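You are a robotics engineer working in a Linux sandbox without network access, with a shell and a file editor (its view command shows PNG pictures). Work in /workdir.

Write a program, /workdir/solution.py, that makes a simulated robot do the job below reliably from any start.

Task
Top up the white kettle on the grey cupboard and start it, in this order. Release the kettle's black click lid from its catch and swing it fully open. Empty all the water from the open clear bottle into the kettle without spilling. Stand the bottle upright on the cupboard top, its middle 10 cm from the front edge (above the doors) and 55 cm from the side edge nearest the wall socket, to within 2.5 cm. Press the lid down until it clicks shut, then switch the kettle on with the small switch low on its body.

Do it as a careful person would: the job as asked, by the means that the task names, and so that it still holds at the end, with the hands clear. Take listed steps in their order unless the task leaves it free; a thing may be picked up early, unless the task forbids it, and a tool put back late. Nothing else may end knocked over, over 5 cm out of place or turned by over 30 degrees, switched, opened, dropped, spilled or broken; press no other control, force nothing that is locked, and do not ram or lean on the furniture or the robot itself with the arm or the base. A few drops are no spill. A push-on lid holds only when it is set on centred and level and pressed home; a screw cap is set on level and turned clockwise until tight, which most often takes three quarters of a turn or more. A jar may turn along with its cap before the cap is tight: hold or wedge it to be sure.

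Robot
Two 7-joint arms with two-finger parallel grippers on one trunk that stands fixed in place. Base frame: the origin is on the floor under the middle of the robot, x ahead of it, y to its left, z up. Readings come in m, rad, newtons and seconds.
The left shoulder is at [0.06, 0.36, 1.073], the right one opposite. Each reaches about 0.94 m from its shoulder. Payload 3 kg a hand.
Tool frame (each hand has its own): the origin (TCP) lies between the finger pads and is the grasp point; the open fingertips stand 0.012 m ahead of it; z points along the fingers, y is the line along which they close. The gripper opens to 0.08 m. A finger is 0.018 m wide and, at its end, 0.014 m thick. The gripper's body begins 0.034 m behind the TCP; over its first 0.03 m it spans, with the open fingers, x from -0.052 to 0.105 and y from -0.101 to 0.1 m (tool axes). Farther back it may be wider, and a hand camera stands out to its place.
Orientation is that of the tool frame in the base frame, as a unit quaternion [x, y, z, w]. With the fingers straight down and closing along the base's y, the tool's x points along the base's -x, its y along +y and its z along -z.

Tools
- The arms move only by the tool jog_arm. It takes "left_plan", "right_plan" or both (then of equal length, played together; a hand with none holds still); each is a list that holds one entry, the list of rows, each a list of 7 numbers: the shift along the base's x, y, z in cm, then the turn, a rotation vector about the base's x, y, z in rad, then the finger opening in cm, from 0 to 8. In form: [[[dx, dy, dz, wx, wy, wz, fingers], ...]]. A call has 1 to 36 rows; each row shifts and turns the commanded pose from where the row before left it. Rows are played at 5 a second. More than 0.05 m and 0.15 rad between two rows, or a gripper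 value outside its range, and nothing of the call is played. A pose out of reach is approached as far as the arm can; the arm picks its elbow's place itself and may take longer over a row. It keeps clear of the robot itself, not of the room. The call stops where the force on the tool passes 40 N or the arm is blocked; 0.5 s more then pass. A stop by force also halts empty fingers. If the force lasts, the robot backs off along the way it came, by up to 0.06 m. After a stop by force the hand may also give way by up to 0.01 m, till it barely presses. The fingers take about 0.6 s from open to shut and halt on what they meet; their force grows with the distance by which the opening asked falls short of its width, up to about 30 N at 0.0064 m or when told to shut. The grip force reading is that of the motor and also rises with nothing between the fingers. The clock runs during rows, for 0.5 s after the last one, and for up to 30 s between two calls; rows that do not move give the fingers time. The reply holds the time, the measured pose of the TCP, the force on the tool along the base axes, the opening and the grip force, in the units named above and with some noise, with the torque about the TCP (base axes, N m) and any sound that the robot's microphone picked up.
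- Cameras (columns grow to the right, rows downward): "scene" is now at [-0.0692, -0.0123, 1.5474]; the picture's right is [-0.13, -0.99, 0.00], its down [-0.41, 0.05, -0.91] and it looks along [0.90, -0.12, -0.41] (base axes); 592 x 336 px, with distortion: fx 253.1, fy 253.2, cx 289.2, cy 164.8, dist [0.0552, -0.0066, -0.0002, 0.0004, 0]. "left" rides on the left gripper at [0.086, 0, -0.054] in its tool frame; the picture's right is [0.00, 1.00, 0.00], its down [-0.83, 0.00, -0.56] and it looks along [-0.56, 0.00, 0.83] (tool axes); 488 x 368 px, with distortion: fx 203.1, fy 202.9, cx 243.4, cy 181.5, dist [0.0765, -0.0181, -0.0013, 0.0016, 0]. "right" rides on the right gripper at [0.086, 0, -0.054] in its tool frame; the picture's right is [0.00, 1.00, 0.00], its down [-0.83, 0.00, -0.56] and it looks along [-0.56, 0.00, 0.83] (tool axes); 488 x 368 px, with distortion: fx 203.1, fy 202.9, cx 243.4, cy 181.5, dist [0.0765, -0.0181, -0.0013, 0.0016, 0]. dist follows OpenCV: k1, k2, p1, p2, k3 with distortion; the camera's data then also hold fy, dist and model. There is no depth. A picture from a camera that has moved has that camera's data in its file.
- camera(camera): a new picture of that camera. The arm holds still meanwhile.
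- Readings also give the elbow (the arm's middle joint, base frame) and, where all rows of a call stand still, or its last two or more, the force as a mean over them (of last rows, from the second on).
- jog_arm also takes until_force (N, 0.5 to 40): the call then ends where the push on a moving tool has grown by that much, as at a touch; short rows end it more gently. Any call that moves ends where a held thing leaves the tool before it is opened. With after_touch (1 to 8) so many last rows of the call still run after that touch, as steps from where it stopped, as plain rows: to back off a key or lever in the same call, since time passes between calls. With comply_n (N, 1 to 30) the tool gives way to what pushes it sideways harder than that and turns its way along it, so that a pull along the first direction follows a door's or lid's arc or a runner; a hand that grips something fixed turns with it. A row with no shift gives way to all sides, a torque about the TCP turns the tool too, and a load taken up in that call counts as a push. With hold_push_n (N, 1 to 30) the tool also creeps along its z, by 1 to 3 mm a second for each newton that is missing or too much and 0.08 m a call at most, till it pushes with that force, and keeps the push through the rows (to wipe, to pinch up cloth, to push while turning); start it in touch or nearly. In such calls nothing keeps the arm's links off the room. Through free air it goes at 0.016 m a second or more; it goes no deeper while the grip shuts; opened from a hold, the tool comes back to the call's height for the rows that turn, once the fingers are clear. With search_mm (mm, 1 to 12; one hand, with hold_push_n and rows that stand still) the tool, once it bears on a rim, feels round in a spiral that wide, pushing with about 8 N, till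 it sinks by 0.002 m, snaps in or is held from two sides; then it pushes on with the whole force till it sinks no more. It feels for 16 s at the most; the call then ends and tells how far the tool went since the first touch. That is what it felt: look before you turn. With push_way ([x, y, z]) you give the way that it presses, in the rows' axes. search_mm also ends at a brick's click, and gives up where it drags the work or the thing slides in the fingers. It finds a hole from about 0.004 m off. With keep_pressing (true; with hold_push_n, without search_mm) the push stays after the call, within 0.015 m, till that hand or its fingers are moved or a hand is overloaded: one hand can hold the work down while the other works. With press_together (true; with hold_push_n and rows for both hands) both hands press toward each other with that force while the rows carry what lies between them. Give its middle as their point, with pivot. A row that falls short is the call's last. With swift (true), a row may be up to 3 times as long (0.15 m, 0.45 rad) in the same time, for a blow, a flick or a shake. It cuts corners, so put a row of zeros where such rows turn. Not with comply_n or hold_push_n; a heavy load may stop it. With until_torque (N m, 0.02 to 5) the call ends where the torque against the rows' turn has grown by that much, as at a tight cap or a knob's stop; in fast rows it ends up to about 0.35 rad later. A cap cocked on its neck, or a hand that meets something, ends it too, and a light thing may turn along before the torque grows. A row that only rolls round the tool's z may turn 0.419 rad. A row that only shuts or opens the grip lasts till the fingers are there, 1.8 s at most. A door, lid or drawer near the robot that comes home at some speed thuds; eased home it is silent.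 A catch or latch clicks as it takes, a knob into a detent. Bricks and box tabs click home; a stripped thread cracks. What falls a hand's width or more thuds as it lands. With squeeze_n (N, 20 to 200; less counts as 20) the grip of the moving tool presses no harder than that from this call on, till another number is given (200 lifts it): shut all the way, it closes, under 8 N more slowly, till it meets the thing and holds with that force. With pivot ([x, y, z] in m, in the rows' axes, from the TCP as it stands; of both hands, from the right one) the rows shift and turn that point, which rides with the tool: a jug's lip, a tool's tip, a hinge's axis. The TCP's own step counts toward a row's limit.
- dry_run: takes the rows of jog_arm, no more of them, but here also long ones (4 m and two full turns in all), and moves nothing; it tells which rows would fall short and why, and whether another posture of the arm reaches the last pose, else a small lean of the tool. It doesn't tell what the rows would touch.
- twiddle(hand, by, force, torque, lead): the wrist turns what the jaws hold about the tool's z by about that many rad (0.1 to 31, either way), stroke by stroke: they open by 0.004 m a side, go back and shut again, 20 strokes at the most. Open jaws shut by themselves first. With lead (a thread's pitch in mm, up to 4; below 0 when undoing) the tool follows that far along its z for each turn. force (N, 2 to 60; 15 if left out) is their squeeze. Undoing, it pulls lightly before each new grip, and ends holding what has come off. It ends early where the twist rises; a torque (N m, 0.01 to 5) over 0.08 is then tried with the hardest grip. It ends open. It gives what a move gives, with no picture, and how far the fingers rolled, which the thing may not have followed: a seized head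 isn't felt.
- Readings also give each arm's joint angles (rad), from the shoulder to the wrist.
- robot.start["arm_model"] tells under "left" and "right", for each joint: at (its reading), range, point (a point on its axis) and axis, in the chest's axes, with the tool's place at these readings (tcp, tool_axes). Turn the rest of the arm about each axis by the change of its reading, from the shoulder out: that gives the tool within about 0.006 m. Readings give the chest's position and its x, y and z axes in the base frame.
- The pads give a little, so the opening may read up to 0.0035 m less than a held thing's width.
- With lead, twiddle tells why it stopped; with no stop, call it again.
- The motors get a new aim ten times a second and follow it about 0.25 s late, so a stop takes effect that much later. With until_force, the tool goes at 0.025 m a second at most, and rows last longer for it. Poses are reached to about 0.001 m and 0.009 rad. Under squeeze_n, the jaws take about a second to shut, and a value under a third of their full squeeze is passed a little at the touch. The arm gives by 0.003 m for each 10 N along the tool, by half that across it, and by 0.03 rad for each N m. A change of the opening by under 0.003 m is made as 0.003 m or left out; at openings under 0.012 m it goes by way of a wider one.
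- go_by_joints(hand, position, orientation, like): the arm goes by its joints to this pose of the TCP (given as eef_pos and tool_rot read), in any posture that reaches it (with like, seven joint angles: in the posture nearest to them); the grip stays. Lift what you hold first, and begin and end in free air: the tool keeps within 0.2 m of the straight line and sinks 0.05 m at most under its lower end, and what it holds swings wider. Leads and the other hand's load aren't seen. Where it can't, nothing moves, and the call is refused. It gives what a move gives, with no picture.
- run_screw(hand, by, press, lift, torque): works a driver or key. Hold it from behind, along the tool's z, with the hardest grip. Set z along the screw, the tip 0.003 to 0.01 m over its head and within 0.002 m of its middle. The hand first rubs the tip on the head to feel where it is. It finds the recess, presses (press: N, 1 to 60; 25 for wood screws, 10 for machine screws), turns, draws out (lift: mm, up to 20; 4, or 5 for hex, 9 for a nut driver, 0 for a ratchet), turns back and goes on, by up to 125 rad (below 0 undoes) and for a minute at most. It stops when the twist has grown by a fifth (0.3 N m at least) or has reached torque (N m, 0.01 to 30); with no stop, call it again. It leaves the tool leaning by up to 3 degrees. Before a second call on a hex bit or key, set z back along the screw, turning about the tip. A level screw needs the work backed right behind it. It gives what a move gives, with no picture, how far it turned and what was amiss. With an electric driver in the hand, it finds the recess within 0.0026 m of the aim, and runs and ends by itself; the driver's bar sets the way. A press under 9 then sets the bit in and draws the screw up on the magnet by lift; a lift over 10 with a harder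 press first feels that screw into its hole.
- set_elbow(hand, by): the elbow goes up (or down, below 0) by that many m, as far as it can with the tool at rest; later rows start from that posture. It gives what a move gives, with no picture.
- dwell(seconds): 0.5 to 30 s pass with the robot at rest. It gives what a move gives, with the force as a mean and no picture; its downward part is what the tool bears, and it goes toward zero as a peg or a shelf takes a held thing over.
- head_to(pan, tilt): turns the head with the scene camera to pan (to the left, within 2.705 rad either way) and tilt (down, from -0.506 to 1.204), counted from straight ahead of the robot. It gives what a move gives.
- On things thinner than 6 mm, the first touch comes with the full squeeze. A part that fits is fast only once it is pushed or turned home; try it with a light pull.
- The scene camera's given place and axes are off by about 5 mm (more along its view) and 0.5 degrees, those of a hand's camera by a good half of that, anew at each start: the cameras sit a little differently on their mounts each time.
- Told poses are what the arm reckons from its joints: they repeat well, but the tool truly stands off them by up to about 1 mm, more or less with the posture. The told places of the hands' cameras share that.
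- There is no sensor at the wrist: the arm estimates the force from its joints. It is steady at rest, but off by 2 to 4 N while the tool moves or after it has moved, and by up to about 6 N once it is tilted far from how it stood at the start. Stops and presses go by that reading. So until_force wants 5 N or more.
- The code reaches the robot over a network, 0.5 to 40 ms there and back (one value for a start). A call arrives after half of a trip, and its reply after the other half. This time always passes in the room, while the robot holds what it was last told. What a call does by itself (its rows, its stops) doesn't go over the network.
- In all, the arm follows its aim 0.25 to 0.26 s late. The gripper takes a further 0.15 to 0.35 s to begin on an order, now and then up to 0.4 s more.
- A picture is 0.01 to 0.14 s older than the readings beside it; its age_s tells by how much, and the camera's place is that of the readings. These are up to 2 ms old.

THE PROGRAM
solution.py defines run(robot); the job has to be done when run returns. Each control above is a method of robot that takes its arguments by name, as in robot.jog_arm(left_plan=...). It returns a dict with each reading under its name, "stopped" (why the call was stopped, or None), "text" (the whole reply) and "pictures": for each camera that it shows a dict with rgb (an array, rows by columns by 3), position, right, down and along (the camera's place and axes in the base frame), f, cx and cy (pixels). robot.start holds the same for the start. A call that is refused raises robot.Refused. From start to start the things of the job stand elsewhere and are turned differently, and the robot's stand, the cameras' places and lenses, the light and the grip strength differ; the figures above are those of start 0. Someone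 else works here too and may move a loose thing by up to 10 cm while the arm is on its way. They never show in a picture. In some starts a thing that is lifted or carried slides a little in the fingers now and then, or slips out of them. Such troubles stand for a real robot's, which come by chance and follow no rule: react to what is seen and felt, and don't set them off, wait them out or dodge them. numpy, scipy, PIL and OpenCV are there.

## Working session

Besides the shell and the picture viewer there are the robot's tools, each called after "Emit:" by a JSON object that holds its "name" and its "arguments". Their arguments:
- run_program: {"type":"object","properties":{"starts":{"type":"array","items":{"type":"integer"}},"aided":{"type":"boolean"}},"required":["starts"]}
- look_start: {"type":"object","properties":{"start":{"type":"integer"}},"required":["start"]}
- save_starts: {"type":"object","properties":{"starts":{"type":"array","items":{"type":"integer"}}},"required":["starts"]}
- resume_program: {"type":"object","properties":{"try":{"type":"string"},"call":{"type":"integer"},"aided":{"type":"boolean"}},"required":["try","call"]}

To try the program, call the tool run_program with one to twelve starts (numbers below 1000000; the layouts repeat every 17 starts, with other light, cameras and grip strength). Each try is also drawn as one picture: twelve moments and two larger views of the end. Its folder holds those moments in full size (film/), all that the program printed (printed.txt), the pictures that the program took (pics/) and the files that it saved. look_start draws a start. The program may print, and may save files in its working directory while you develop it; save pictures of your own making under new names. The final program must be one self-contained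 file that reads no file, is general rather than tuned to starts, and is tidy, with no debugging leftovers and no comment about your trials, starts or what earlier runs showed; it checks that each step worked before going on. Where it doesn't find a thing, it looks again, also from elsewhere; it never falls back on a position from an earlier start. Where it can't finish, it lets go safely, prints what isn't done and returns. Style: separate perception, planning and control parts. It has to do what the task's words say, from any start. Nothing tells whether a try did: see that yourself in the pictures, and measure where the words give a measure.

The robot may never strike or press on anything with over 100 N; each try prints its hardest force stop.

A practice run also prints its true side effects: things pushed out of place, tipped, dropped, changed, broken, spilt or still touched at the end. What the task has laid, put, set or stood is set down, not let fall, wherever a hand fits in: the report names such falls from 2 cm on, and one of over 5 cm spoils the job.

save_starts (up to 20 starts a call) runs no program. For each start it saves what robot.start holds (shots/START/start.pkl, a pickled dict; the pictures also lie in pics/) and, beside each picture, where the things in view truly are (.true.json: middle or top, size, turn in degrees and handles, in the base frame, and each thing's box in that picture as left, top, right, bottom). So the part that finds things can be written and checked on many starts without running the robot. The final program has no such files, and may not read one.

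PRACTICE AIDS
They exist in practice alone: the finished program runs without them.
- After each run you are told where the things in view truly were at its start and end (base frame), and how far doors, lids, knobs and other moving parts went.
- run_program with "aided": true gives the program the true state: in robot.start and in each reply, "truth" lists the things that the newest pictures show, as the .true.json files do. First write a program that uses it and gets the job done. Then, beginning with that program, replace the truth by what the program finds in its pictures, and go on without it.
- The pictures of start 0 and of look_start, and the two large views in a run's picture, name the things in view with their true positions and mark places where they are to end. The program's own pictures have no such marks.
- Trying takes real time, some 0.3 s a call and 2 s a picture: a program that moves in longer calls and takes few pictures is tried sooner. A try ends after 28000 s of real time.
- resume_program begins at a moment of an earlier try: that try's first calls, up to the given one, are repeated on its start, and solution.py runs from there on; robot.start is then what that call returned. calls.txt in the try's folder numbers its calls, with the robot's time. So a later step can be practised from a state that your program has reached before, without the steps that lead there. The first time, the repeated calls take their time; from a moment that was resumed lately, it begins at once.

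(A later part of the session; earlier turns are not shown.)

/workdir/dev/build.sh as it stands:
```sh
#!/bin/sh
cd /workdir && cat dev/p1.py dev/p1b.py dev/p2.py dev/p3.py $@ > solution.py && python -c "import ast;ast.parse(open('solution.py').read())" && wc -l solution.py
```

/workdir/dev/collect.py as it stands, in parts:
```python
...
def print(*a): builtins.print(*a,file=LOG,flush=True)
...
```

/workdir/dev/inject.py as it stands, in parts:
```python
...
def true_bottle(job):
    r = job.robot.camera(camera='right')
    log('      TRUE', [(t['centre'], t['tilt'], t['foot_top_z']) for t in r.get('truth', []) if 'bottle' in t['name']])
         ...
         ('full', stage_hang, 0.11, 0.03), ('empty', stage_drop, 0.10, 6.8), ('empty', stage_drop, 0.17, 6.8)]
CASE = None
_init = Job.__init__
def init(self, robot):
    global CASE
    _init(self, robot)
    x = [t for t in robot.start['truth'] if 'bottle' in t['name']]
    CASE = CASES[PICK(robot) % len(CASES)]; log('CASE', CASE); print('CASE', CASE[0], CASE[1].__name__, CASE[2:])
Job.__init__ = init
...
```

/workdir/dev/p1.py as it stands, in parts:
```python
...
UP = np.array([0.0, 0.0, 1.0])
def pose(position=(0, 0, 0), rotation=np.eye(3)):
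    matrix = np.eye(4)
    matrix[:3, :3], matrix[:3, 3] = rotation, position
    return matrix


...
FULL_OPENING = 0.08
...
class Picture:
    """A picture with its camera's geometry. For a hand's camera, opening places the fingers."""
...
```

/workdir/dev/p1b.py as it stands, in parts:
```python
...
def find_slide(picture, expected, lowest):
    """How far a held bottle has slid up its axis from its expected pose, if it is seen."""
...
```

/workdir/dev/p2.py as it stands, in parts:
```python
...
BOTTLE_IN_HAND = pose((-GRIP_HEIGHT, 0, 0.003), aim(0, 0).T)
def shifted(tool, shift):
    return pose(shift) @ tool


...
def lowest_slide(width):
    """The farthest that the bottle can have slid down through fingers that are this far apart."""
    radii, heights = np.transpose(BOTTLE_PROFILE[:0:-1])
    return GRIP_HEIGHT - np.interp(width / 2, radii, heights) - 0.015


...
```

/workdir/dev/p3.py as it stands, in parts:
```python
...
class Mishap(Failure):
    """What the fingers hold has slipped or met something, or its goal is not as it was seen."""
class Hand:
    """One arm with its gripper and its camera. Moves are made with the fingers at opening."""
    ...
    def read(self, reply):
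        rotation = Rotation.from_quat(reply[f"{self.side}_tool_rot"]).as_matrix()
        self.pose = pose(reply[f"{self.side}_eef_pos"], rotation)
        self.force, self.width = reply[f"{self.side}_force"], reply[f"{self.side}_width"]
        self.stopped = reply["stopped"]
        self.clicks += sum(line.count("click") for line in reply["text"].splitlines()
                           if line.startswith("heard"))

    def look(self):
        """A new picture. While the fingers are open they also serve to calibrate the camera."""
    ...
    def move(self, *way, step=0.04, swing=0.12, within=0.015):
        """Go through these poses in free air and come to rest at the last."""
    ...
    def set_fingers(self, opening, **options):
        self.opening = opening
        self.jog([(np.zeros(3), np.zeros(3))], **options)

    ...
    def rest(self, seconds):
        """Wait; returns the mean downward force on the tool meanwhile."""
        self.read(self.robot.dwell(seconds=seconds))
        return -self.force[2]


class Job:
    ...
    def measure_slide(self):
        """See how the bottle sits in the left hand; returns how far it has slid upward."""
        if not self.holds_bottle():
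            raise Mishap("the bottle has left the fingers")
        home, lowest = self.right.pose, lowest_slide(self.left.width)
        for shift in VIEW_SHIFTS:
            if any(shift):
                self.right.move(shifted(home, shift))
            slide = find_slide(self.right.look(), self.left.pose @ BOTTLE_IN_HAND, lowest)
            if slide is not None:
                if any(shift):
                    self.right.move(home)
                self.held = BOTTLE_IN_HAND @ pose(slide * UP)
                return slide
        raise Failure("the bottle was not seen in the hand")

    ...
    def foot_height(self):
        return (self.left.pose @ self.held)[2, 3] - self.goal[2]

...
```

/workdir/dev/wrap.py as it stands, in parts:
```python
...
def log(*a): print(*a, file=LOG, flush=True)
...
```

```bash
cd /workdir; cp dev/final_v4.py solution.py; for s in 0 1 2 4 5; do echo "=== $s"; awk '/tip_back/ && !f {f=1} f' runs/032_start$s/log.txt | awk '/close_lid/{exit} {print}' | grep -v "^set_fingers<release" | sed 's/ q \[[^]]*\]//' | cut -c1-170; done
```

```text
=== 0
tip_back<stand_bottle<place_bottle t 118.8 l [0.7531, 0.0425, 1.1287] F [1.7, 1.0, 3.4] w 0.0595 17.3  
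carry_bottle<carry_bottle<stand_bottle t 121.3 l [0.7044, 0.172, 1.0562] F [0.1, 1.8, 3.5] w 0.0595 16.8  
stage_hang<carry_bottle<stand_bottle t 123.2 l [0.7052, 0.1712, 0.9663] F [-1.4, 3.7, 23.3] w 0.0595 16.8  
      ARRIVAL 9.8 mm 0.013
push<push_down<lower_bottle t 124.3 l [0.7049, 0.1711, 0.9634] F [1.9, 3.3, 3.7] w 0.0595 16.3 stopped in row 3 (left hand): the force  
   * find_slide -0.0273 met 0.78 0.0s
stage_hang<carry_bottle<stand_bottle t 131.0 l [0.7046, 0.172, 1.0738] F [1.7, 1.5, 5.5] w 0.08 0.1  
set_fingers<stage_hang<carry_bottle t 133.9 l [0.7046, 0.172, 1.0737] F [1.7, 1.5, 5.3] w 0.024 17.3  
stage_hang<carry_bottle<stand_bottle t 135.4 l [0.7044, 0.1714, 1.1237] F [1.5, 3.2, 4.2] w 0.024 16.7  
      TRUE [([0.701, 0.171, 1.017], 0, [0.91, 1.124])]
rest<put_bottle_back<place_bottle t 137.0 l [0.7045, 0.1713, 1.1236] F [1.5, 3.2, 4.3] w 0.024 17.3  
   * find_slide None met  0.0s
measure_slide<measure_slide<sees_bottle_down t 138.5 r [0.6147, -0.1522, 1.2799] F [-1.4, 0.9, -1.1] w 0.08 0.1  
   * find_slide None met  0.0s
measure_slide<measure_slide<sees_bottle_down t 140.1 r [0.5953, -0.2517, 1.2603] F [-2.2, 1.7, -2.8] w 0.08 0.1  
   * find_slide None met  0.0s
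measure_slide<measure_slide<sees_bottle_down t 141.7 r [0.6549, -0.2914, 1.3002] F [-1.8, 1.0, -2.6] w 0.08 0.1  
   * find_slide None met  0.0s
rest<put_bottle_back<let_go t 143.2 l [0.7043, 0.1718, 1.1236] F [2.4, 3.2, 4.9] w 0.024 16.8  
   * find_slide None met  0.0s
measure_slide<measure_slide<sees_bottle_down t 144.8 r [0.6342, -0.2324, 1.3602] F [-2.1, 0.9, -1.3] w 0.08 0.1  
   * find_slide None met  0.0s
measure_slide<measure_slide<sees_bottle_down t 146.4 r [0.6152, -0.3306, 1.3402] F [-3.1, 1.4, -1.5] w 0.08 0.0  
   * find_slide None met  0.0s
measure_slide<measure_slide<sees_bottle_down t 147.9 r [0.6752, -0.3709, 1.3799] F [-1.7, 0.4, -1.3] w 0.08 0.0  
   * find_slide None met  0.0s
=== 1
tip_back<stand_bottle<place_bottle t 112.5 l [0.8037, 0.0431, 1.1292] F [0.8, -1.2, 4.9] w 0.0594 18.2  
carry_bottle<carry_bottle<stand_bottle t 114.6 l [0.7436, 0.1156, 1.0581] F [0.6, -1.5, 4.6] w 0.0594 17.7  
stage_hang<carry_bottle<stand_bottle t 116.7 l [0.744, 0.1153, 0.9567] F [1.0, -1.8, 4.6] w 0.0594 17.3  
push<push_down<lower_bottle t 119.4 l [0.7445, 0.1157, 0.938] F [0.4, -1.5, 4.2] w 0.0594 17.6 stopped in row 11 (left hand): the force 
   * find_slide -0.0033 met 0.89 0.0s
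stage_hang<carry_bottle<stand_bottle t 126.2 l [0.7439, 0.1158, 1.018] F [-0.3, -1.2, 3.6] w 0.0799 0.0  
set_fingers<stage_hang<carry_bottle t 128.7 l [0.7439, 0.1157, 1.018] F [-0.3, -1.2, 3.6] w 0.0488 16.9  
stage_hang<carry_bottle<stand_bottle t 130.2 l [0.7438, 0.1154, 1.0579] F [2.1, 0.2, 1.5] w 0.0488 17.3  
      TRUE [([0.748, 0.115, 1.007], 0, [0.9, 1.113])]
rest<put_bottle_back<place_bottle t 131.8 l [0.7437, 0.1153, 1.0578] F [2.0, 0.2, 1.6] w 0.0488 16.7  
   * find_slide -0.0826 met 1.0 0.0s
      believed foot [0.7467 0.1158 0.8952]
      TRUE [([0.748, 0.115, 1.006], 0, [0.9, 1.113])]
carry_bottle<carry_bottle<stand_bottle t 134.6 l [0.7268, 0.0733, 1.0807] F [0.9, -1.0, 3.7] w 0.0488 17.0  
push<push_down<lower_bottle t 140.7 l [0.7268, 0.0729, 1.0178] F [-0.6, -0.3, 5.2] w 0.0488 17.5 stopped in row 28 (left hand): the force 
   * find_slide -0.083 met 0.89 0.0s
      believed foot [0.7298 0.0732 0.8548]
      TRUE [([0.731, 0.073, 0.967], 0, [0.86, 1.073])]
withdraw_left<stand_bottle<put_bottle_back t 148.3 l [0.6171, 0.0613, 1.0473] F [0.4, -0.4, 2.9] w 0.0799 0.0  
search_bottle<pick_up_bottle<place_bottle t 150.4 l [0.6043, 0.2021, 1.2395] F [-0.2, -0.3, 3.2] w 0.0799 0.1  
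   * find_standing_bottle [0.7281 0.0709 0.8579] met 0.89 0.8s
   * find_clutter 333 met  0.0s
reach_bottle<pick_up_bottle<place_bottle t 153.7 l [0.5662, 0.0547, 1.038] F [1.0, -2.4, 3.5] w 0.0799 0.0  
   * find_standing_bottle [0.7345 0.0733 0.8579] met 1.0 0.0s
reach_bottle<pick_up_bottle<place_bottle t 155.2 l [0.6318, 0.0625, 0.9932] F [-0.1, -0.3, 3.5] w 0.0799 0.0  
   * find_standing_bottle [0.7321 0.0729 0.8579] met 1.0 0.0s
reach_bottle<pick_up_bottle<place_bottle t 156.6 l [0.6797, 0.0677, 0.9778] F [0.4, -0.3, 3.7] w 0.0799 0.0  
   * find_standing_bottle [0.7285 0.0726 0.8579] met 1.0 0.0s
reach_bottle<pick_up_bottle<place_bottle t 158.6 l [0.7249, 0.0723, 0.9378] F [-0.1, -0.8, 4.6] w 0.0799 0.1  
set_fingers<lift_bottle<pick_up_bottle t 160.5 l [0.7248, 0.0722, 0.9377] F [-0.2, -0.9, 4.7] w 0.0594 17.8  
lift_bottle<pick_up_bottle<place_bottle t 162.2 l [0.7251, 0.0719, 0.9678] F [0.3, -1.5, 3.7] w 0.0594 17.1  
   * find_slide -0.0021 met 0.89 0.0s
carry_bottle<carry_bottle<lift_bottle t 164.0 l [0.7248, 0.0724, 1.0603] F [-0.1, -1.6, 2.7] w 0.0594 17.5  
   * free_spot [0.7639 0.1991 0.8579] met  0.0s
carry_bottle<carry_bottle<stand_bottle t 166.9 l [0.7616, 0.1983, 1.0002] F [0.2, -0.7, 4.2] w 0.0594 16.9  
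push<push_down<lower_bottle t 173.0 l [0.7616, 0.1984, 0.9378] F [1.7, -1.6, 5.3] w 0.0594 16.6 stopped in row 28 (left hand): the force 
   * find_slide -0.0034 met 0.89 0.0s
withdraw_left<stand_bottle<place_bottle t 180.0 l [0.6555, 0.1676, 0.9672] F [-0.3, -1.3, 3.7] w 0.0799 0.0  
search_bottle<place_bottle t 182.3 l [0.604, 0.2018, 1.2401] F [0.6, -2.1, 2.4] w 0.0799 0.1  
   * find_standing_bottle [0.7668 0.1978 0.8579] met 0.79 0.7s
   * find_clutter 218 met  0.0s
=== 2
tip_back<stand_bottle<place_bottle t 153.7 l [0.8042, 0.0904, 1.1312] F [3.2, -3.4, -2.2] w 0.0601 17.7  
carry_bottle<carry_bottle<stand_bottle t 156.1 l [0.7624, 0.1979, 1.0591] F [3.9, -2.9, -2.5] w 0.0601 17.9  
stage_hang<carry_bottle<stand_bottle t 158.0 l [0.7629, 0.1981, 0.9606] F [3.8, -2.7, -0.9] w 0.0601 17.5  
push<push_down<lower_bottle t 160.7 l [0.763, 0.1982, 0.9422] F [4.6, -2.2, 0.0] w 0.0601 17.9 stopped in row 11 (left hand): the force 
   * find_slide -0.0049 met 0.67 0.0s
stage_hang<carry_bottle<stand_bottle t 167.5 l [0.762, 0.1981, 1.0421] F [2.7, -4.0, -0.9] w 0.08 0.2  
set_fingers<stage_hang<carry_bottle t 170.4 l [0.762, 0.1981, 1.042] F [2.7, -4.0, -1.0] w 0.0338 17.0  
      TRUE [([0.767, 0.199, 0.967], 0, [0.86, 1.073])]
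rest<put_bottle_back<place_bottle t 171.9 l [0.762, 0.1982, 1.0421] F [2.7, -4.0, -0.9] w 0.0336 18.2  
   * find_slide -0.1046 met 0.89 0.0s
      believed foot [0.7655 0.1986 0.8575]
      TRUE [([0.767, 0.199, 0.967], 0, [0.86, 1.073])]
withdraw_left<put_bottle_back<place_bottle t 179.1 l [0.6566, 0.1675, 1.0715] F [2.7, -0.5, 0.0] w 0.0796 0.1  
search_bottle<pick_up_bottle<place_bottle t 181.0 l [0.6047, 0.2504, 1.2415] F [3.5, -3.1, 0.3] w 0.0796 0.0  
   * find_standing_bottle [0.7663 0.199  0.8592] met 0.74 0.8s
   * find_clutter 322 met  0.0s
reach_bottle<pick_up_bottle<place_bottle t 184.1 l [0.6099, 0.1536, 1.039] F [5.1, 0.2, -1.6] w 0.0796 0.1  
   * find_standing_bottle [0.7746 0.2019 0.8592] met 1.0 0.0s
reach_bottle<pick_up_bottle<place_bottle t 185.6 l [0.6751, 0.1729, 0.9939] F [3.5, -1.6, -0.7] w 0.0796 0.1  
   * find_standing_bottle [0.7683 0.2003 0.8592] met 1.0 0.0s
reach_bottle<pick_up_bottle<place_bottle t 187.0 l [0.7184, 0.1855, 0.9792] F [2.3, -2.5, 1.0] w 0.0796 0.1  
   * find_standing_bottle [0.7664 0.1999 0.8592] met 0.96 0.0s
reach_bottle<pick_up_bottle<place_bottle t 189.0 l [0.763, 0.1985, 0.9392] F [1.4, -2.7, 0.3] w 0.0796 0.1  
set_fingers<lift_bottle<pick_up_bottle t 190.7 l [0.7628, 0.199, 0.9392] F [3.0, -2.2, 1.3] w 0.0606 16.9  
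lift_bottle<pick_up_bottle<place_bottle t 192.4 l [0.7629, 0.1989, 0.9693] F [5.0, -0.5, -1.3] w 0.0606 17.8  
   * find_slide -0.0024 met 1.0 0.0s
carry_bottle<carry_bottle<lift_bottle t 194.2 l [0.7629, 0.1989, 1.0618] F [2.5, -1.9, 0.2] w 0.0606 16.9  
   * free_spot [0.7628 0.2494 0.8592] met  0.0s
carry_bottle<carry_bottle<stand_bottle t 196.3 l [0.7602, 0.2486, 1.0012] F [2.8, -3.0, -1.1] w 0.0606 17.2  
push<push_down<lower_bottle t 202.4 l [0.7607, 0.2484, 0.9393] F [3.3, -2.6, -0.1] w 0.0606 17.4 stopped in row 28 (left hand): the force 
   * find_slide -0.0025 met 1.0 0.0s
withdraw_left<stand_bottle<place_bottle t 209.2 l [0.6567, 0.2103, 0.9691] F [4.7, -2.6, -0.5] w 0.0796 0.0  
search_bottle<place_bottle t 211.5 l [0.6051, 0.25, 1.2403] F [3.3, -0.3, 0.3] w 0.0796 0.0  
   * find_standing_bottle [0.7638 0.2493 0.8592] met 0.84 0.8s
   * find_clutter 204 met  0.0s
=== 4
tip_back<stand_bottle<place_bottle t 109.3 l [0.7557, 0.0927, 1.1322] F [3.3, -4.1, 3.8] w 0.0595 16.7  
carry_bottle<carry_bottle<stand_bottle t 111.6 l [0.721, 0.1949, 1.062] F [2.2, -4.3, 5.0] w 0.0595 16.4  
stage_drop<carry_bottle<stand_bottle t 112.7 l [0.721, 0.1948, 1.0417] F [2.9, -4.0, 4.3] w 0.0595 17.2  
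stage_drop<carry_bottle<stand_bottle t 115.2 l [0.7209, 0.1948, 1.0415] F [2.8, -4.0, 4.5] w 0.0333 17.6  
      TRUE [([0.726, 0.196, 0.967], 0, [0.86, 1.073])]
rest<put_bottle_back<place_bottle t 116.8 l [0.7209, 0.1948, 1.0416] F [2.8, -4.2, 4.4] w 0.0333 17.5  
   * find_slide -0.1012 met 0.89 0.0s
      believed foot [0.7241 0.1953 0.8605]
      TRUE [([0.726, 0.196, 0.967], 0, [0.86, 1.073])]
withdraw_left<put_bottle_back<place_bottle t 123.6 l [0.6151, 0.1666, 1.0722] F [3.0, -4.2, 4.0] w 0.0801 0.0  
search_bottle<pick_up_bottle<place_bottle t 125.5 l [0.5558, 0.2533, 1.2412] F [2.2, -3.2, 3.6] w 0.0801 0.0  
   * find_standing_bottle [0.7223 0.1963 0.8602] met 0.89 0.6s
   * find_clutter 312 met  0.0s
reach_bottle<pick_up_bottle<place_bottle t 128.3 l [0.5649, 0.1531, 1.04] F [2.2, -4.2, 4.7] w 0.0801 0.0  
   * find_standing_bottle [0.7289 0.1973 0.8602] met 1.0 0.0s
reach_bottle<pick_up_bottle<place_bottle t 129.9 l [0.63, 0.1709, 0.9957] F [3.7, -4.3, 4.7] w 0.0801 0.0  
   * find_standing_bottle [0.7259 0.1959 0.8602] met 1.0 0.0s
reach_bottle<pick_up_bottle<place_bottle t 131.2 l [0.6749, 0.1819, 0.9801] F [2.5, -4.6, 5.3] w 0.0801 0.1  
   * find_standing_bottle [0.7245 0.1955 0.8602] met 1.0 0.0s
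reach_bottle<pick_up_bottle<place_bottle t 133.2 l [0.7219, 0.1948, 0.9403] F [1.6, -3.8, 4.6] w 0.0801 0.0  
set_fingers<lift_bottle<pick_up_bottle t 134.9 l [0.7219, 0.1948, 0.9402] F [1.5, -3.7, 4.6] w 0.0595 16.8  
lift_bottle<pick_up_bottle<place_bottle t 136.6 l [0.7216, 0.195, 0.9703] F [2.0, -3.5, 4.2] w 0.0595 16.9  
   * find_slide -0.0005 met 1.0 0.0s
carry_bottle<carry_bottle<lift_bottle t 138.3 l [0.7214, 0.1947, 1.0604] F [3.7, -3.7, 4.7] w 0.0595 17.0  
   * free_spot [0.7102 0.2489 0.8602] met  0.0s
carry_bottle<carry_bottle<stand_bottle t 140.6 l [0.7078, 0.2476, 1.0008] F [2.0, -3.8, 4.8] w 0.0595 17.1  
push<push_down<lower_bottle t 146.6 l [0.7085, 0.2479, 0.9401] F [2.3, -3.7, 4.3] w 0.0595 16.7 stopped in row 27 (left hand): the force 
   * find_slide -0.0005 met 1.0 0.0s
withdraw_left<stand_bottle<place_bottle t 153.5 l [0.6034, 0.2113, 0.9699] F [3.0, -3.5, 3.1] w 0.0794 0.1  
search_bottle<place_bottle t 155.8 l [0.557, 0.2535, 1.242] F [1.2, -3.7, 4.0] w 0.0794 0.0  
   * find_standing_bottle [0.708  0.249  0.8602] met 0.84 0.8s
   * find_clutter 199 met  0.0s
=== 5
tip_back<stand_bottle<place_bottle t 112.4 l [0.7539, 0.1433, 1.1296] F [2.1, -1.7, 3.1] w 0.06 18.4  
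carry_bottle<carry_bottle<stand_bottle t 114.7 l [0.712, 0.2525, 1.0593] F [1.6, -2.2, 3.5] w 0.06 18.2  
stage_drop<carry_bottle<stand_bottle t 116.2 l [0.7118, 0.2531, 1.1088] F [1.6, -1.1, 1.9] w 0.06 18.7  
stage_drop<carry_bottle<stand_bottle t 119.9 l [0.7119, 0.2531, 1.1089] F [1.7, -0.7, 2.8] w 0.0 0.0  
      TRUE [([0.716, 0.258, 0.966], 0, [0.86, 1.073])]
rest<put_bottle_back<place_bottle t 121.4 l [0.7119, 0.2532, 1.1089] F [1.8, -0.8, 2.9] w 0.0 0.1  
withdraw_left<put_bottle_back<place_bottle t 128.8 l [0.6085, 0.2163, 1.1392] F [2.0, -0.9, 2.5] w 0.0794 0.1  
search_bottle<pick_up_bottle<place_bottle t 130.5 l [0.5549, 0.3022, 1.2395] F [1.3, -0.7, 3.5] w 0.0794 0.0  
   * find_standing_bottle [0.7157 0.2561 0.8588] met 0.84 0.7s
   * find_clutter 386 met  0.0s
reach_bottle<pick_up_bottle<place_bottle t 133.3 l [0.5626, 0.2002, 1.0387] F [0.9, -0.8, 3.2] w 0.0794 0.0  
   * find_standing_bottle [0.7179 0.2569 0.8588] met 1.0 0.0s
reach_bottle<pick_up_bottle<place_bottle t 134.6 l [0.621, 0.2212, 0.993] F [0.5, -0.7, 2.9] w 0.0794 0.1  
   * find_standing_bottle [0.7162 0.2562 0.8588] met 1.0 0.0s
reach_bottle<pick_up_bottle<place_bottle t 135.9 l [0.6671, 0.2388, 0.9792] F [1.4, -1.6, 2.7] w 0.0794 0.0  
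   * find_standing_bottle [0.7168 0.2562 0.8588] met 1.0 0.0s
reach_bottle<pick_up_bottle<place_bottle t 137.9 l [0.7136, 0.2551, 0.9384] F [0.3, -0.7, 3.6] w 0.0794 0.1  
set_fingers<lift_bottle<pick_up_bottle t 139.4 l [0.7135, 0.2549, 0.939] F [0.8, -0.3, 3.0] w 0.0595 18.3  
lift_bottle<pick_up_bottle<place_bottle t 141.1 l [0.7135, 0.255, 0.9689] F [2.0, -1.3, 2.2] w 0.0593 18.5  
   * find_slide -0.0023 met 1.0 0.0s
carry_bottle<carry_bottle<lift_bottle t 142.8 l [0.7132, 0.2548, 1.0608] F [3.1, -1.7, 2.3] w 0.0593 18.4  
   * free_spot [0.7189 0.2965 0.8588] met  0.0s
carry_bottle<carry_bottle<stand_bottle t 144.9 l [0.7166, 0.2956, 1.0011] F [2.1, -0.2, 4.0] w 0.0593 18.6  
push<push_down<lower_bottle t 151.0 l [0.7169, 0.2953, 0.9389] F [1.0, -0.7, 4.7] w 0.0593 18.3 stopped in row 28 (left hand): the force 
   * find_slide -0.0028 met 1.0 0.0s
withdraw_left<stand_bottle<place_bottle t 157.8 l [0.6152, 0.2512, 0.9684] F [2.0, -0.6, 2.6] w 0.0799 0.0  
search_bottle<place_bottle t 160.3 l [0.5555, 0.3025, 1.2404] F [1.3, -0.7, 2.2] w 0.0799 0.1  
   * find_standing_bottle [0.7193 0.2942 0.8588] met 0.89 0.6s
   * find_clutter 258 met  0.0s
```

```bash
cd /workdir; grep -h "find_slide" runs/032_start0/log.txt | head -12; echo; grep -h "find_slide" runs/032_start2/log.txt | head -16; echo; grep -n "" runs/032_start1/calls.txt | sed -n 66,82p
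cat > dev/inject.py.new <<'EOF'


import pickle
def run(robot):
    L, R = Hand(robot, 'left'), Hand(robot, 'right')
    R.look()
    base = L.pose.copy(); rec = []
    print(base[:3, 3], L.width)
    for z in (1.03, 1.04, 1.048, 1.054, 1.06, 1.066, 1.072, 1.078):
        L.opening = FULL_OPENING
        t = base.copy(); t[2, 3] = z
        L.move(t, step=0.02)
        L.set_fingers(0, squeeze_n=20)
        L.rest(1)
        d = {c: robot.camera(camera=c) for c in ('left', 'right')}
        truth = [t for t in d['right']['truth'] if 'bottle' in t['name']][0]
        rec.append(dict(pose=L.pose, width=L.width, pics={c: d[c]['pictures'][c] for c in d}, truth=truth, mount=R.mount_error))
        e = L.pose @ BOTTLE_IN_HAND
        print(z, L.width, truth['centre'], 'true %.4f' % (truth['foot_top_z'][0] - e[2, 3]), 'lowest %.3f' % lowest_slide(L.width),
              find_slide(Picture(d['right']['pictures']['right'], R.width, R.mount_error), e, lowest_slide(L.width)),
              find_slide(Picture(d['left']['pictures']['left'], L.width), e, lowest_slide(L.width)))
        for o in L.width + np.array([0.0035, 0.0065, 0.01]): L.set_fingers(o)
    pickle.dump(rec, open('neck.pkl', 'wb'))
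EOF
dev/build.sh dev/inject.py.new; grep -n "stage_hang\|release" runs/032_start1/log.txt | cut -c1-120 | head
```

```text
   * find_slide -0.0055 met 1.0 0.0s
   * find_slide -0.0024 met 1.0 0.0s
   * find_slide -0.0026 met 1.0 0.0s
   * find_slide -0.0032 met 1.0 0.0s
   * find_slide -0.0023 met 1.0 0.0s
   * find_slide -0.001 met 1.0 0.0s
   * find_slide 0.0003 met 1.0 0.0s
   * find_slide 0.0011 met 1.0 0.0s
   * find_slide 0.002 met 1.0 0.0s
   * find_slide -0.0273 met 0.78 0.0s
   * find_slide None met  0.0s
   * find_slide None met  0.0s

   * find_slide -0.0029 met 1.0 0.0s
   * find_slide -0.1141 met 0.67 0.0s
   * find_slide -0.0023 met 1.0 0.0s
   * find_slide 0.0003 met 1.0 0.0s
   * find_slide -0.0017 met 1.0 0.0s
   * find_slide -0.0021 met 1.0 0.0s
   * find_slide -0.002 met 1.0 0.0s
   * find_slide -0.0017 met 0.9 0.0s
   * find_slide -0.001 met 1.0 0.0s
   * find_slide -0.0012 met 1.0 0.0s
   * find_slide -0.0008 met 1.0 0.0s
   * find_slide -0.0049 met 0.67 0.0s
   * find_slide -0.1046 met 0.89 0.0s
   * find_slide -0.0024 met 1.0 0.0s
   * find_slide -0.0025 met 1.0 0.0s

66:66 102.6 s dwell
67:67 105.2 s dwell
68:68 112.5 s jog_arm
69:69 114.6 s jog_arm
70:70 116.7 s jog_arm
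71:71 119.4 s jog_arm
72:72 119.4 s camera
73:73 120.7 s jog_arm
74:74 121.9 s jog_arm
75:75 123.1 s jog_arm
76:76 124.3 s jog_arm
77:77 126.2 s jog_arm
78:78 128.7 s jog_arm
79:79 130.2 s jog_arm
80:80 130.2 s camera
81:81 131.8 s dwell
82:82 131.8 s camera
1129 solution.py
3:CASE ('empty', <function stage_hang at 0x7f36e33ab1a0>, 0.08, 0.04)
75:stage_hang<carry_bottle<stand_bottle t 116.7 l [0.744, 0.1153, 0.9567] F [1.0, -1.8, 4.6] w 0.0594 17.3 q [0.6, 0.6, 
78:set_fingers<release_bottle<stage_hang t 120.7 l [0.7444, 0.1156, 0.9379] F [0.2, -1.5, 3.9] w 0.0634 0.1 q [0.6, 0.6,
79:set_fingers<release_bottle<stage_hang t 121.9 l [0.7444, 0.1156, 0.938] F [0.2, -1.6, 3.8] w 0.0663 0.0 q [0.6, 0.6, 
80:set_fingers<release_bottle<stage_hang t 123.1 l [0.7444, 0.1156, 0.938] F [0.2, -1.6, 3.8] w 0.0693 0.0 q [0.6, 0.6, 
81:set_fingers<release_bottle<stage_hang t 124.3 l [0.7444, 0.1156, 0.938] F [0.2, -1.5, 3.8] w 0.0799 0.1 q [0.6, 0.6, 
82:stage_hang<carry_bottle<stand_bottle t 126.2 l [0.7439, 0.1158, 1.018] F [-0.3, -1.2, 3.6] w 0.0799 0.0 q [0.6, 0.4, 
83:set_fingers<stage_hang<carry_bottle t 128.7 l [0.7439, 0.1157, 1.018] F [-0.3, -1.2, 3.6] w 0.0488 16.9 q [0.6, 0.4, 
84:stage_hang<carry_bottle<stand_bottle t 130.2 l [0.7438, 0.1154, 1.0579] F [2.1, 0.2, 1.5] w 0.0488 17.3 q [0.6, 0.4, 
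95:set_fingers<release_bottle<stand_bottle t 142.2 l [0.7267, 0.0728, 1.0177] F [-0.8, -0.3, 4.8] w 0.0548 0.1 q [0.7, 0
```

Emit:
{"name": "resume_program", "arguments": {"try": "032_start1", "call": 77, "aided": true}}

```text
start 1: the program ran to its end; ended at 209 s after 65 calls; force stops 0; side effects: none; picture: runs/033_start1/film.png
truly, at the start (base frame, m): kettle lid middle [0.861, -0.155, 1.075], turned to -0.0 degrees (shut 0.0, open 82.0); water bottle middle [0.73, 0.073, 0.966], turned -39.0 degrees; kettle middle [0.86, -0.183, 0.974], turned -90.0 degrees; drinks cupboard top top [0.877, 0.15, 0.86], turned -90.0 degrees; kettle switch middle [0.763, -0.207, 0.898], turned to 0.0 degrees (shut 0.0, open 14.0)
truly, at the end (base frame, m): kettle lid middle [0.861, -0.205, 1.132], turned to 81.8 degrees (shut 0.0, open 82.0); water bottle middle [0.749, 0.115, 0.966], turned -36.0 degrees; kettle middle [0.861, -0.183, 0.974], turned -90.0 degrees; drinks cupboard top top [0.877, 0.15, 0.86], turned -90.0 degrees; kettle switch middle [0.764, -0.207, 0.898], turned to 0.0 degrees (shut 0.0, open 14.0); mug middle [0.96, 0.11, 0.907], turned -110.0 degrees; teaspoon middle [0.699, 0.28, 0.867], turned 110.0 degrees; cup lid middle [0.859, 0.37, 0.979], turned -90.0 degrees; white paper cup middle [0.859, 0.37, 0.918], turned -90.0 degrees; kettle base middle [0.86, -0.152, 0.871], turned -90.0 degrees
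truly, parts that move: kettle lid turns from 0 (shut) to 82 (open) degrees: -0 at the start, -0 to 82 on the way, 81.8 at the end; kettle switch turns from 0 (shut) to 14 (open) degrees: 0 at the start, 0 to 0 on the way, 0 at the end
[0.7441 0.1158 1.0179] 0.0799
1.03 0.0409 [0.748, 0.115, 0.967] true -0.0899 lowest -0.104 -0.0946937932513284 -0.0902306490925798
1.04 0.0343 [0.748, 0.116, 0.967] true -0.1000 lowest -0.115 -0.10506133365613723 -0.10501146146721126
1.048 0.029 [0.748, 0.115, 0.967] true -0.1076 lowest -0.123 -0.1127263453571197 -0.11024933860989777
1.054 0.0261 [0.748, 0.115, 0.967] true -0.1147 lowest -0.148 None -0.12075871966270209
1.06 0.0254 [0.749, 0.115, 0.967] true -0.1199 lowest -0.148 None -0.1228805600026691
1.066 0.0251 [0.749, 0.115, 0.967] true -0.1260 lowest -0.148 None -0.12874190566088767
1.072 0.0248 [0.749, 0.115, 0.967] true -0.1319 lowest -0.148 None -0.13504746625650552
1.078 0.0248 [0.749, 0.115, 0.967] true -0.1379 lowest -0.148 None -0.13857768338596116
```

```bash
cd /workdir; cp dev/final_v4.py solution.py; awk '/lift_bottle/ && !f {f=1} f' runs/032_start2/log.txt | head -48 | grep -v "^set_fingers<release" | sed 's/ q \[[^]]*\]//' | cut -c1-190
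```

```text
set_fingers<lift_bottle<pick_up_bottle t 46.8 l [0.7637, 0.1849, 0.9395] F [2.1, -2.5, -1.1] w 0.0616 16.7  
lift_bottle<pick_up_bottle<empty_bottle t 48.6 l [0.7639, 0.1847, 0.9687] F [4.2, -2.8, -5.1] w 0.0615 17.8  
   * find_slide -0.0029 met 1.0 0.0s
carry_bottle<carry_bottle<lift_bottle t 49.9 l [0.7643, 0.1848, 1.0504] F [2.8, -0.3, 0.4] w 0.0413 0.1 stopped in row 4 (left hand): the held t 
      ARRIVAL 11.7 mm 0.007
rest<put_bottle_back<empty_bottle t 51.4 l [0.7641, 0.185, 1.0508] F [3.8, -0.6, 0.8] w 0.0286 19.0  
   * find_slide -0.1141 met 0.67 0.0s
      believed foot [0.767  0.1858 0.8567]
      TRUE [([0.767, 0.186, 0.967], 0, [0.86, 1.073])]
withdraw_left<put_bottle_back<empty_bottle t 59.1 l [0.6582, 0.1559, 1.0808] F [3.8, -2.3, -2.0] w 0.0796 0.1  
empty_bottle t 61.0 l [0.6051, 0.2523, 1.2409] F [4.0, -2.4, -1.5] w 0.0796 0.1  
search_kettle<empty_bottle t 62.6 r [0.6472, -0.1992, 1.3064] F [0.6, 0.2, 0.3] w 0.08 0.2  
search_kettle<empty_bottle t 65.1 r [0.4508, -0.2506, 1.4002] F [0.9, -0.7, -1.2] w 0.08 0.0  
take_posture<search_kettle<empty_bottle t 69.7 r [0.4505, -0.2503, 1.3999] F [-1.4, -0.8, -0.6] w 0.08 0.1  
   * find_kettle [ 0.8597 -0.1031  0.8592 89.0895 82.386 ] met 0.93 1.6s
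search_kettle<empty_bottle t 75.3 r [0.7373, -0.1189, 1.1997] F [-0.4, 0.6, 0.1] w 0.08 0.0  
   * track_kettle [ 0.8593 -0.1025  0.859  89.6421 81.6904] met 0.92 0.3s
open_lid<empty_bottle t 78.6 r [0.6846, -0.1645, 1.2208] F [0.1, -0.2, -0.3] w 0.08 0.1  
search_bottle<pick_up_bottle<empty_bottle t 79.7 l [0.6036, 0.2512, 1.2405] F [4.0, -1.3, 0.3] w 0.0796 0.1  
   * find_standing_bottle [0.7662 0.187  0.8592] met 0.8 0.7s
   * find_clutter 335 met  0.0s
reach_bottle<pick_up_bottle<empty_bottle t 82.6 l [0.6093, 0.1439, 1.038] F [4.6, -3.2, -0.2] w 0.0796 0.0  
   * find_standing_bottle [0.7691 0.1878 0.8592] met 1.0 0.0s
reach_bottle<pick_up_bottle<empty_bottle t 84.0 l [0.6693, 0.1607, 0.9945] F [3.5, -2.4, -0.9] w 0.0796 0.1  
   * find_standing_bottle [0.7672 0.1876 0.8592] met 1.0 0.0s
reach_bottle<pick_up_bottle<empty_bottle t 85.3 l [0.7165, 0.1736, 0.9794] F [3.2, -3.7, -0.6] w 0.0796 0.1  
   * find_standing_bottle [0.7669 0.1876 0.8592] met 1.0 0.0s
reach_bottle<pick_up_bottle<empty_bottle t 87.3 l [0.7644, 0.1871, 0.9389] F [2.7, -3.6, 0.7] w 0.0796 0.1  
set_fingers<lift_bottle<pick_up_bottle t 89.0 l [0.7643, 0.1867, 0.939] F [3.4, -2.7, 0.3] w 0.0615 17.5  
lift_bottle<pick_up_bottle<empty_bottle t 90.8 l [0.7635, 0.1872, 0.9687] F [3.7, -2.1, -5.6] w 0.0615 17.9  
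   * find_slide -0.0023 met 1.0 0.0s
carry_bottle<carry_bottle<lift_bottle t 92.5 l [0.7639, 0.1871, 1.0619] F [4.8, -2.4, -5.4] w 0.0615 17.7  
   * track_kettle [ 0.8602 -0.1034  0.8589 89.6806 82.2419] met 0.87 0.3s
carry_bottle<carry_bottle<pour t 95.2 l [0.8047, 0.0899, 1.1305] F [4.6, -3.0, -4.9] w 0.0615 17.3  
   * track_kettle [ 0.8602 -0.1034  0.8589 89.6929 82.218 ] met 0.87 0.4s
pour<pour<empty_bottle t 99.3 l [0.8436, -0.0102, 1.1604] F [4.7, -2.1, -5.4] w 0.0615 17.0  
   * find_slide 0.0003 met 1.0 0.0s
   * track_kettle [ 0.8601 -0.1035  0.8589 89.6457 82.2164] met 0.87 0.4s
pour<pour<empty_bottle t 106.4 l [0.8376, 0.0395, 1.1596] F [3.8, -1.9, -5.1] w 0.0611 18.7  
   * find_slide -0.0017 met 1.0 0.0s
   * track_kettle [ 0.8603 -0.1035  0.8588 89.6336 82.2282] met 0.86 0.4s
pour<pour<empty_bottle t 112.7 l [0.8364, 0.0462, 1.1095] F [3.8, -3.1, -4.8] w 0.0611 18.4  
   * find_slide -0.0021 met 1.0 0.0s
   * track_kettle [ 0.8602 -0.1035  0.8588 89.6686 82.209 ] met 0.87 0.4s
```

```bash
cd /workdir; python - <<'EOF'
def sub(path, pairs):
    s = open(path).read()
    for a, b in pairs:
        assert s.count(a) == 1, (path, a, s.count(a))
        s = s.replace(a, b)
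    open(path, 'w').write(s)
sub('dev/p3.py', [('''        home, lowest = self.right.pose, lowest_slide(self.left.width)
''', '''        home, expected = self.right.pose, self.left.pose @ BOTTLE_IN_HAND
        lowest = lowest_slide(self.left.width)
'''),
('''            slide = find_slide(self.right.look(), self.left.pose @ BOTTLE_IN_HAND, lowest)
''', '''            slide = find_slide(self.right.look(), expected, lowest)
            if slide is None:  # fingers on the neck hide the ring from the side
                slide = find_slide(self.left.look(), expected, lowest)
''')])
s = open('dev/inject.py').read()
s = s.replace('''CASE = None''', '''def stage_moving_drop(job, height, opening):
    L = job.left
    L.move(shifted(L.pose, (height - job.foot_height()) * UP + (0, -0.05, 0)), step=0.02)
    rows = [[0, 2.5, 0, 0, 0, 0, o] for o in (0, opening, opening, 0)]
    L.read(job.robot.jog_arm(left_plan=[rows]))
    true_bottle(job)
    raise Mishap('staged')
CASES = [('empty', stage_hang, 0.125, 0.04), ('full', stage_drop, 0.12, 6.8), ('empty', stage_drop, 0.12, 6.8),
         ('empty', stage_moving_drop, 0.12, 6.8), ('tilt', None), ('empty', stage_moving_drop, 0.18, 6.8)]
CASE = None''').replace("CASE[1].__name__", "getattr(CASE[1], '__name__', '')")
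s += '''
_fs = find_slide
N = [0]
def find_slide(*a):
    N[0] += 1
    r = _fs(*a)
    if CASE[0] == 'tilt' and N[0] == 6: log('   ! pretend slide'); return -0.036
    return r
'''
open('dev/inject.py', 'w').write(s)
EOF
dev/build.sh dev/wrap.py dev/inject.py
```

```text
1228 solution.py
```

Emit:
{"name": "run_program", "arguments": {"starts": [6,7,8,9,10,11], "aided": true}}

```text
start 6: the program ran to its end; ended at 143 s after 104 calls; force stops 0; side effects: water is still touched; picture: runs/034_start6/film.png
truly, at the start (base frame, m): kettle lid middle [0.811, -0.105, 1.075], turned to -0.0 degrees (shut 0.0, open 82.0); water bottle middle [0.716, 0.229, 0.966], turned -90.0 degrees; kettle middle [0.81, -0.133, 0.974], turned -90.0 degrees; drinks cupboard top top [0.827, 0.2, 0.86], turned -90.0 degrees; kettle switch middle [0.713, -0.157, 0.898], turned to 0.0 degrees (shut 0.0, open 14.0)
truly, at the end (base frame, m): kettle lid middle [0.811, -0.156, 1.132], turned to 81.8 degrees (shut 0.0, open 82.0); water bottle middle [0.715, 0.219, 1.006], turned -90.0 degrees; kettle middle [0.811, -0.134, 0.974], turned -91.0 degrees; drinks cupboard top top [0.827, 0.2, 0.86], turned -90.0 degrees; kettle switch middle [0.714, -0.156, 0.898], turned to 0.0 degrees (shut 0.0, open 14.0); lid middle [0.77, 0.33, 0.866], turned 90.0 degrees; teaspoon middle [0.69, 0.36, 0.867], turned 110.0 degrees; mug middle [0.91, 0.16, 0.907], turned -110.0 degrees; cup lid middle [0.85, 0.45, 0.979], turned -90.0 degrees; white paper cup middle [0.85, 0.45, 0.918], turned -90.0 degrees; kettle base middle [0.81, -0.102, 0.871], turned -90.0 degrees
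truly, parts that move: kettle lid turns from 0 (shut) to 82 (open) degrees: -0 at the start, -0 to 82 on the way, 81.8 at the end; kettle switch turns from 0 (shut) to 14 (open) degrees: 0 at the start, 0 to 0 on the way, 0 at the end
CASE empty stage_hang (0.125, 0.04)
Stopped: the bottle was not seen in the hand. Not done: stand the bottle at its place; shut the lid; switch the kettle on.
The hands stay where they are: the bottle was not seen in the hand.

start 7: the program ran to its end; ended at 218 s after 140 calls; force stops 0; side effects: none; picture: runs/034_start7/film.png
truly, at the start (base frame, m): kettle lid middle [0.811, -0.155, 1.075], turned to -0.0 degrees (shut 0.0, open 82.0); water bottle middle [0.704, 0.091, 0.966], turned 157.0 degrees; kettle middle [0.81, -0.183, 0.974], turned -90.0 degrees; drinks cupboard top top [0.827, 0.15, 0.86], turned -90.0 degrees; kettle switch middle [0.714, -0.207, 0.898], turned to 0.0 degrees (shut 0.0, open 14.0)
truly, at the end (base frame, m): kettle lid middle [0.811, -0.155, 1.075], turned to -0.0 degrees (shut 0.0, open 82.0); water bottle middle [0.714, 0.2, 0.966], turned 165.0 degrees; kettle middle [0.81, -0.183, 0.974], turned -90.0 degrees; drinks cupboard top top [0.827, 0.15, 0.86], turned -90.0 degrees; kettle switch middle [0.715, -0.207, 0.888], turned to 14.0 degrees (shut 0.0, open 14.0); kettle base middle [0.81, -0.152, 0.871], turned -90.0 degrees; kettle cord middle [0.957, -0.241, 0.9]; teaspoon middle [0.69, 0.348, 0.867], turned 110.0 degrees; kettle plug middle [1.022, -0.29, 0.99], turned -90.0 degrees; lid middle [0.77, 0.318, 0.866], turned 90.0 degrees
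truly, parts that move: kettle lid turns from 0 (shut) to 82 (open) degrees: -0 at the start, -0 to 82 on the way, -0 at the end; kettle switch turns from 0 (shut) to 14 (open) degrees: 0 at the start, 0 to 14 on the way, 14 at the end
CASE full stage_drop (0.12, 6.8)
Done: the kettle is topped up, shut and switched on, and the bottle stands at its place.

start 8: the program ran to its end; ended at 135 s after 97 calls; force stops 0; side effects: water is still touched; water was dropped, not set down; picture: runs/034_start8/film.png
truly, at the start (base frame, m): kettle lid middle [0.861, -0.105, 1.075], turned to -0.0 degrees (shut 0.0, open 82.0); water bottle middle [0.77, 0.155, 0.966], turned 121.0 degrees; kettle middle [0.86, -0.133, 0.974], turned -90.0 degrees; kettle switch middle [0.763, -0.157, 0.898], turned to 0.0 degrees (shut 0.0, open 14.0)
truly, at the end (base frame, m): kettle lid middle [0.861, -0.156, 1.132], turned to 81.8 degrees (shut 0.0, open 82.0); water bottle middle [0.768, 0.183, 0.967], turned 120.0 degrees; kettle middle [0.86, -0.134, 0.974], turned -90.0 degrees; drinks cupboard top top [0.877, 0.2, 0.86], turned -90.0 degrees; kettle switch middle [0.764, -0.159, 0.898], turned to 0.0 degrees (shut 0.0, open 14.0); mug middle [0.96, 0.16, 0.907], turned -110.0 degrees; lid middle [0.82, 0.35, 0.866], turned 90.0 degrees; teaspoon middle [0.74, 0.38, 0.867], turned 110.0 degrees; cup lid middle [0.9, 0.47, 0.979], turned -90.0 degrees; white paper cup middle [0.9, 0.47, 0.918], turned -90.0 degrees; kettle base middle [0.86, -0.102, 0.871], turned -90.0 degrees
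truly, parts that move: kettle lid turns from 0 (shut) to 82 (open) degrees: -0 at the start, -0 to 82 on the way, 81.8 at the end; kettle switch turns from 0 (shut) to 14 (open) degrees: 0 at the start, 0 to 0 on the way, 0 at the end
CASE empty stage_drop (0.12, 6.8)
Stopped: the bottle was not seen in the hand. Not done: stand the bottle at its place; shut the lid; switch the kettle on.
The hands stay where they are: the bottle was not seen in the hand.

start 9: the program ran to its end; ended at 131 s after 96 calls; force stops 0; side effects: water is still touched; water was dropped, not set down; picture: runs/034_start9/film.png
truly, at the start (base frame, m): kettle lid middle [0.861, -0.155, 1.075], turned to -0.0 degrees (shut 0.0, open 82.0); water bottle middle [0.765, 0.141, 0.966], turned -64.0 degrees; kettle middle [0.86, -0.183, 0.974], turned -90.0 degrees; drinks cupboard top top [0.877, 0.15, 0.86], turned -90.0 degrees; kettle switch middle [0.764, -0.207, 0.898], turned to 0.0 degrees (shut 0.0, open 14.0)
truly, at the end (base frame, m): kettle lid middle [0.861, -0.205, 1.132], turned to 81.8 degrees (shut 0.0, open 82.0); water bottle middle [0.761, 0.195, 0.968], turned -63.0 degrees; kettle middle [0.86, -0.183, 0.974], turned -90.0 degrees; drinks cupboard top top [0.877, 0.15, 0.86], turned -90.0 degrees; kettle switch middle [0.764, -0.207, 0.898], turned to 0.0 degrees (shut 0.0, open 14.0); lid middle [0.786, 0.25, 0.866], turned 90.0 degrees; cup lid middle [0.866, 0.37, 0.979], turned -90.0 degrees; teaspoon middle [0.706, 0.28, 0.867], turned 110.0 degrees; white paper cup middle [0.866, 0.37, 0.918], turned -90.0 degrees; mug middle [0.96, 0.11, 0.907], turned -110.0 degrees; kettle base middle [0.86, -0.152, 0.871], turned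 -90.0 degrees; kitchen roll middle [0.99, 0.55, 0.975], turned 90.0 degrees; mug middle [0.722, 0.613, 0.907], turned 90.0 degrees
truly, parts that move: kettle lid turns from 0 (shut) to 82 (open) degrees: -0 at the start, -0 to 82 on the way, 81.8 at the end; kettle switch turns from 0 (shut) to 14 (open) degrees: 0 at the start, 0 to 0 on the way, 0 at the end
CASE empty stage_moving_drop (0.12, 6.8)
Stopped: the bottle was not seen in the hand. Not done: stand the bottle at its place; shut the lid; switch the kettle on.
The hands stay where they are: the bottle was not seen in the hand.

start 10: the program ran to its end; ended at 258 s after 158 calls; force stops 0; side effects: none; picture: runs/034_start10/film.png
truly, at the start (base frame, m): kettle lid middle [0.811, -0.105, 1.075], turned to -0.0 degrees (shut 0.0, open 82.0); water bottle middle [0.739, 0.148, 0.966], turned -30.0 degrees; kettle middle [0.81, -0.133, 0.974], turned -90.0 degrees; drinks cupboard top top [0.827, 0.2, 0.86], turned -90.0 degrees; kettle switch middle [0.713, -0.157, 0.898], turned to 0.0 degrees (shut 0.0, open 14.0)
truly, at the end (base frame, m): kettle lid middle [0.811, -0.105, 1.075], turned to -0.0 degrees (shut 0.0, open 82.0); water bottle middle [0.716, 0.252, 0.966], turned -23.0 degrees; kettle middle [0.81, -0.133, 0.974], turned -90.0 degrees; drinks cupboard top top [0.827, 0.2, 0.86], turned -90.0 degrees; kettle switch middle [0.714, -0.156, 0.888], turned to 14.0 degrees (shut 0.0, open 14.0); kettle base middle [0.81, -0.102, 0.871], turned -90.0 degrees; kettle cord middle [0.957, -0.191, 0.9]; teaspoon middle [0.69, 0.381, 0.867], turned 110.0 degrees; lid middle [0.77, 0.351, 0.866], turned 90.0 degrees; kettle plug middle [1.022, -0.24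, 0.99], turned -90.0 degrees
truly, parts that move: kettle lid turns from 0 (shut) to 82 (open) degrees: -0 at the start, -0 to 82 on the way, -0 at the end; kettle switch turns from 0 (shut) to 14 (open) degrees: 0 at the start, 0 to 14 on the way, 14 at the end
CASE tilt  ()
Done: the kettle is topped up, shut and switched on, and the bottle stands at its place.

start 11: the program ran to its end; ended at 141 s after 94 calls; force stops 0; side effects: water tipped; water was dropped, not set down; picture: runs/034_start11/film.png
truly, at the start (base frame, m): kettle lid middle [0.811, -0.105, 1.075], turned to -0.0 degrees (shut 0.0, open 82.0); water bottle middle [0.719, 0.257, 0.966], turned -68.0 degrees; kettle middle [0.81, -0.133, 0.974], turned -90.0 degrees; drinks cupboard top top [0.827, 0.2, 0.86], turned -90.0 degrees; kettle switch middle [0.713, -0.157, 0.898], turned to 0.0 degrees (shut 0.0, open 14.0)
truly, at the end (base frame, m): kettle lid middle [0.811, -0.155, 1.132], turned to 81.8 degrees (shut 0.0, open 82.0); water bottle middle [0.792, 0.142, 0.891], turned 23.0 degrees; kettle middle [0.81, -0.134, 0.974], turned -90.0 degrees; drinks cupboard top top [0.827, 0.2, 0.86], turned -90.0 degrees; kettle switch middle [0.714, -0.158, 0.898], turned to 0.0 degrees (shut 0.0, open 14.0)
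truly, parts that move: kettle lid turns from 0 (shut) to 82 (open) degrees: -0 at the start, -0 to 82 on the way, 81.8 at the end; kettle switch turns from 0 (shut) to 14 (open) degrees: 0 at the start, 0 to 0 on the way, 0 at the end
CASE empty stage_moving_drop (0.18, 6.8)
Stopped: no standing bottle was found. Not done: stand the bottle at its place; shut the lid; switch the kettle on.
```

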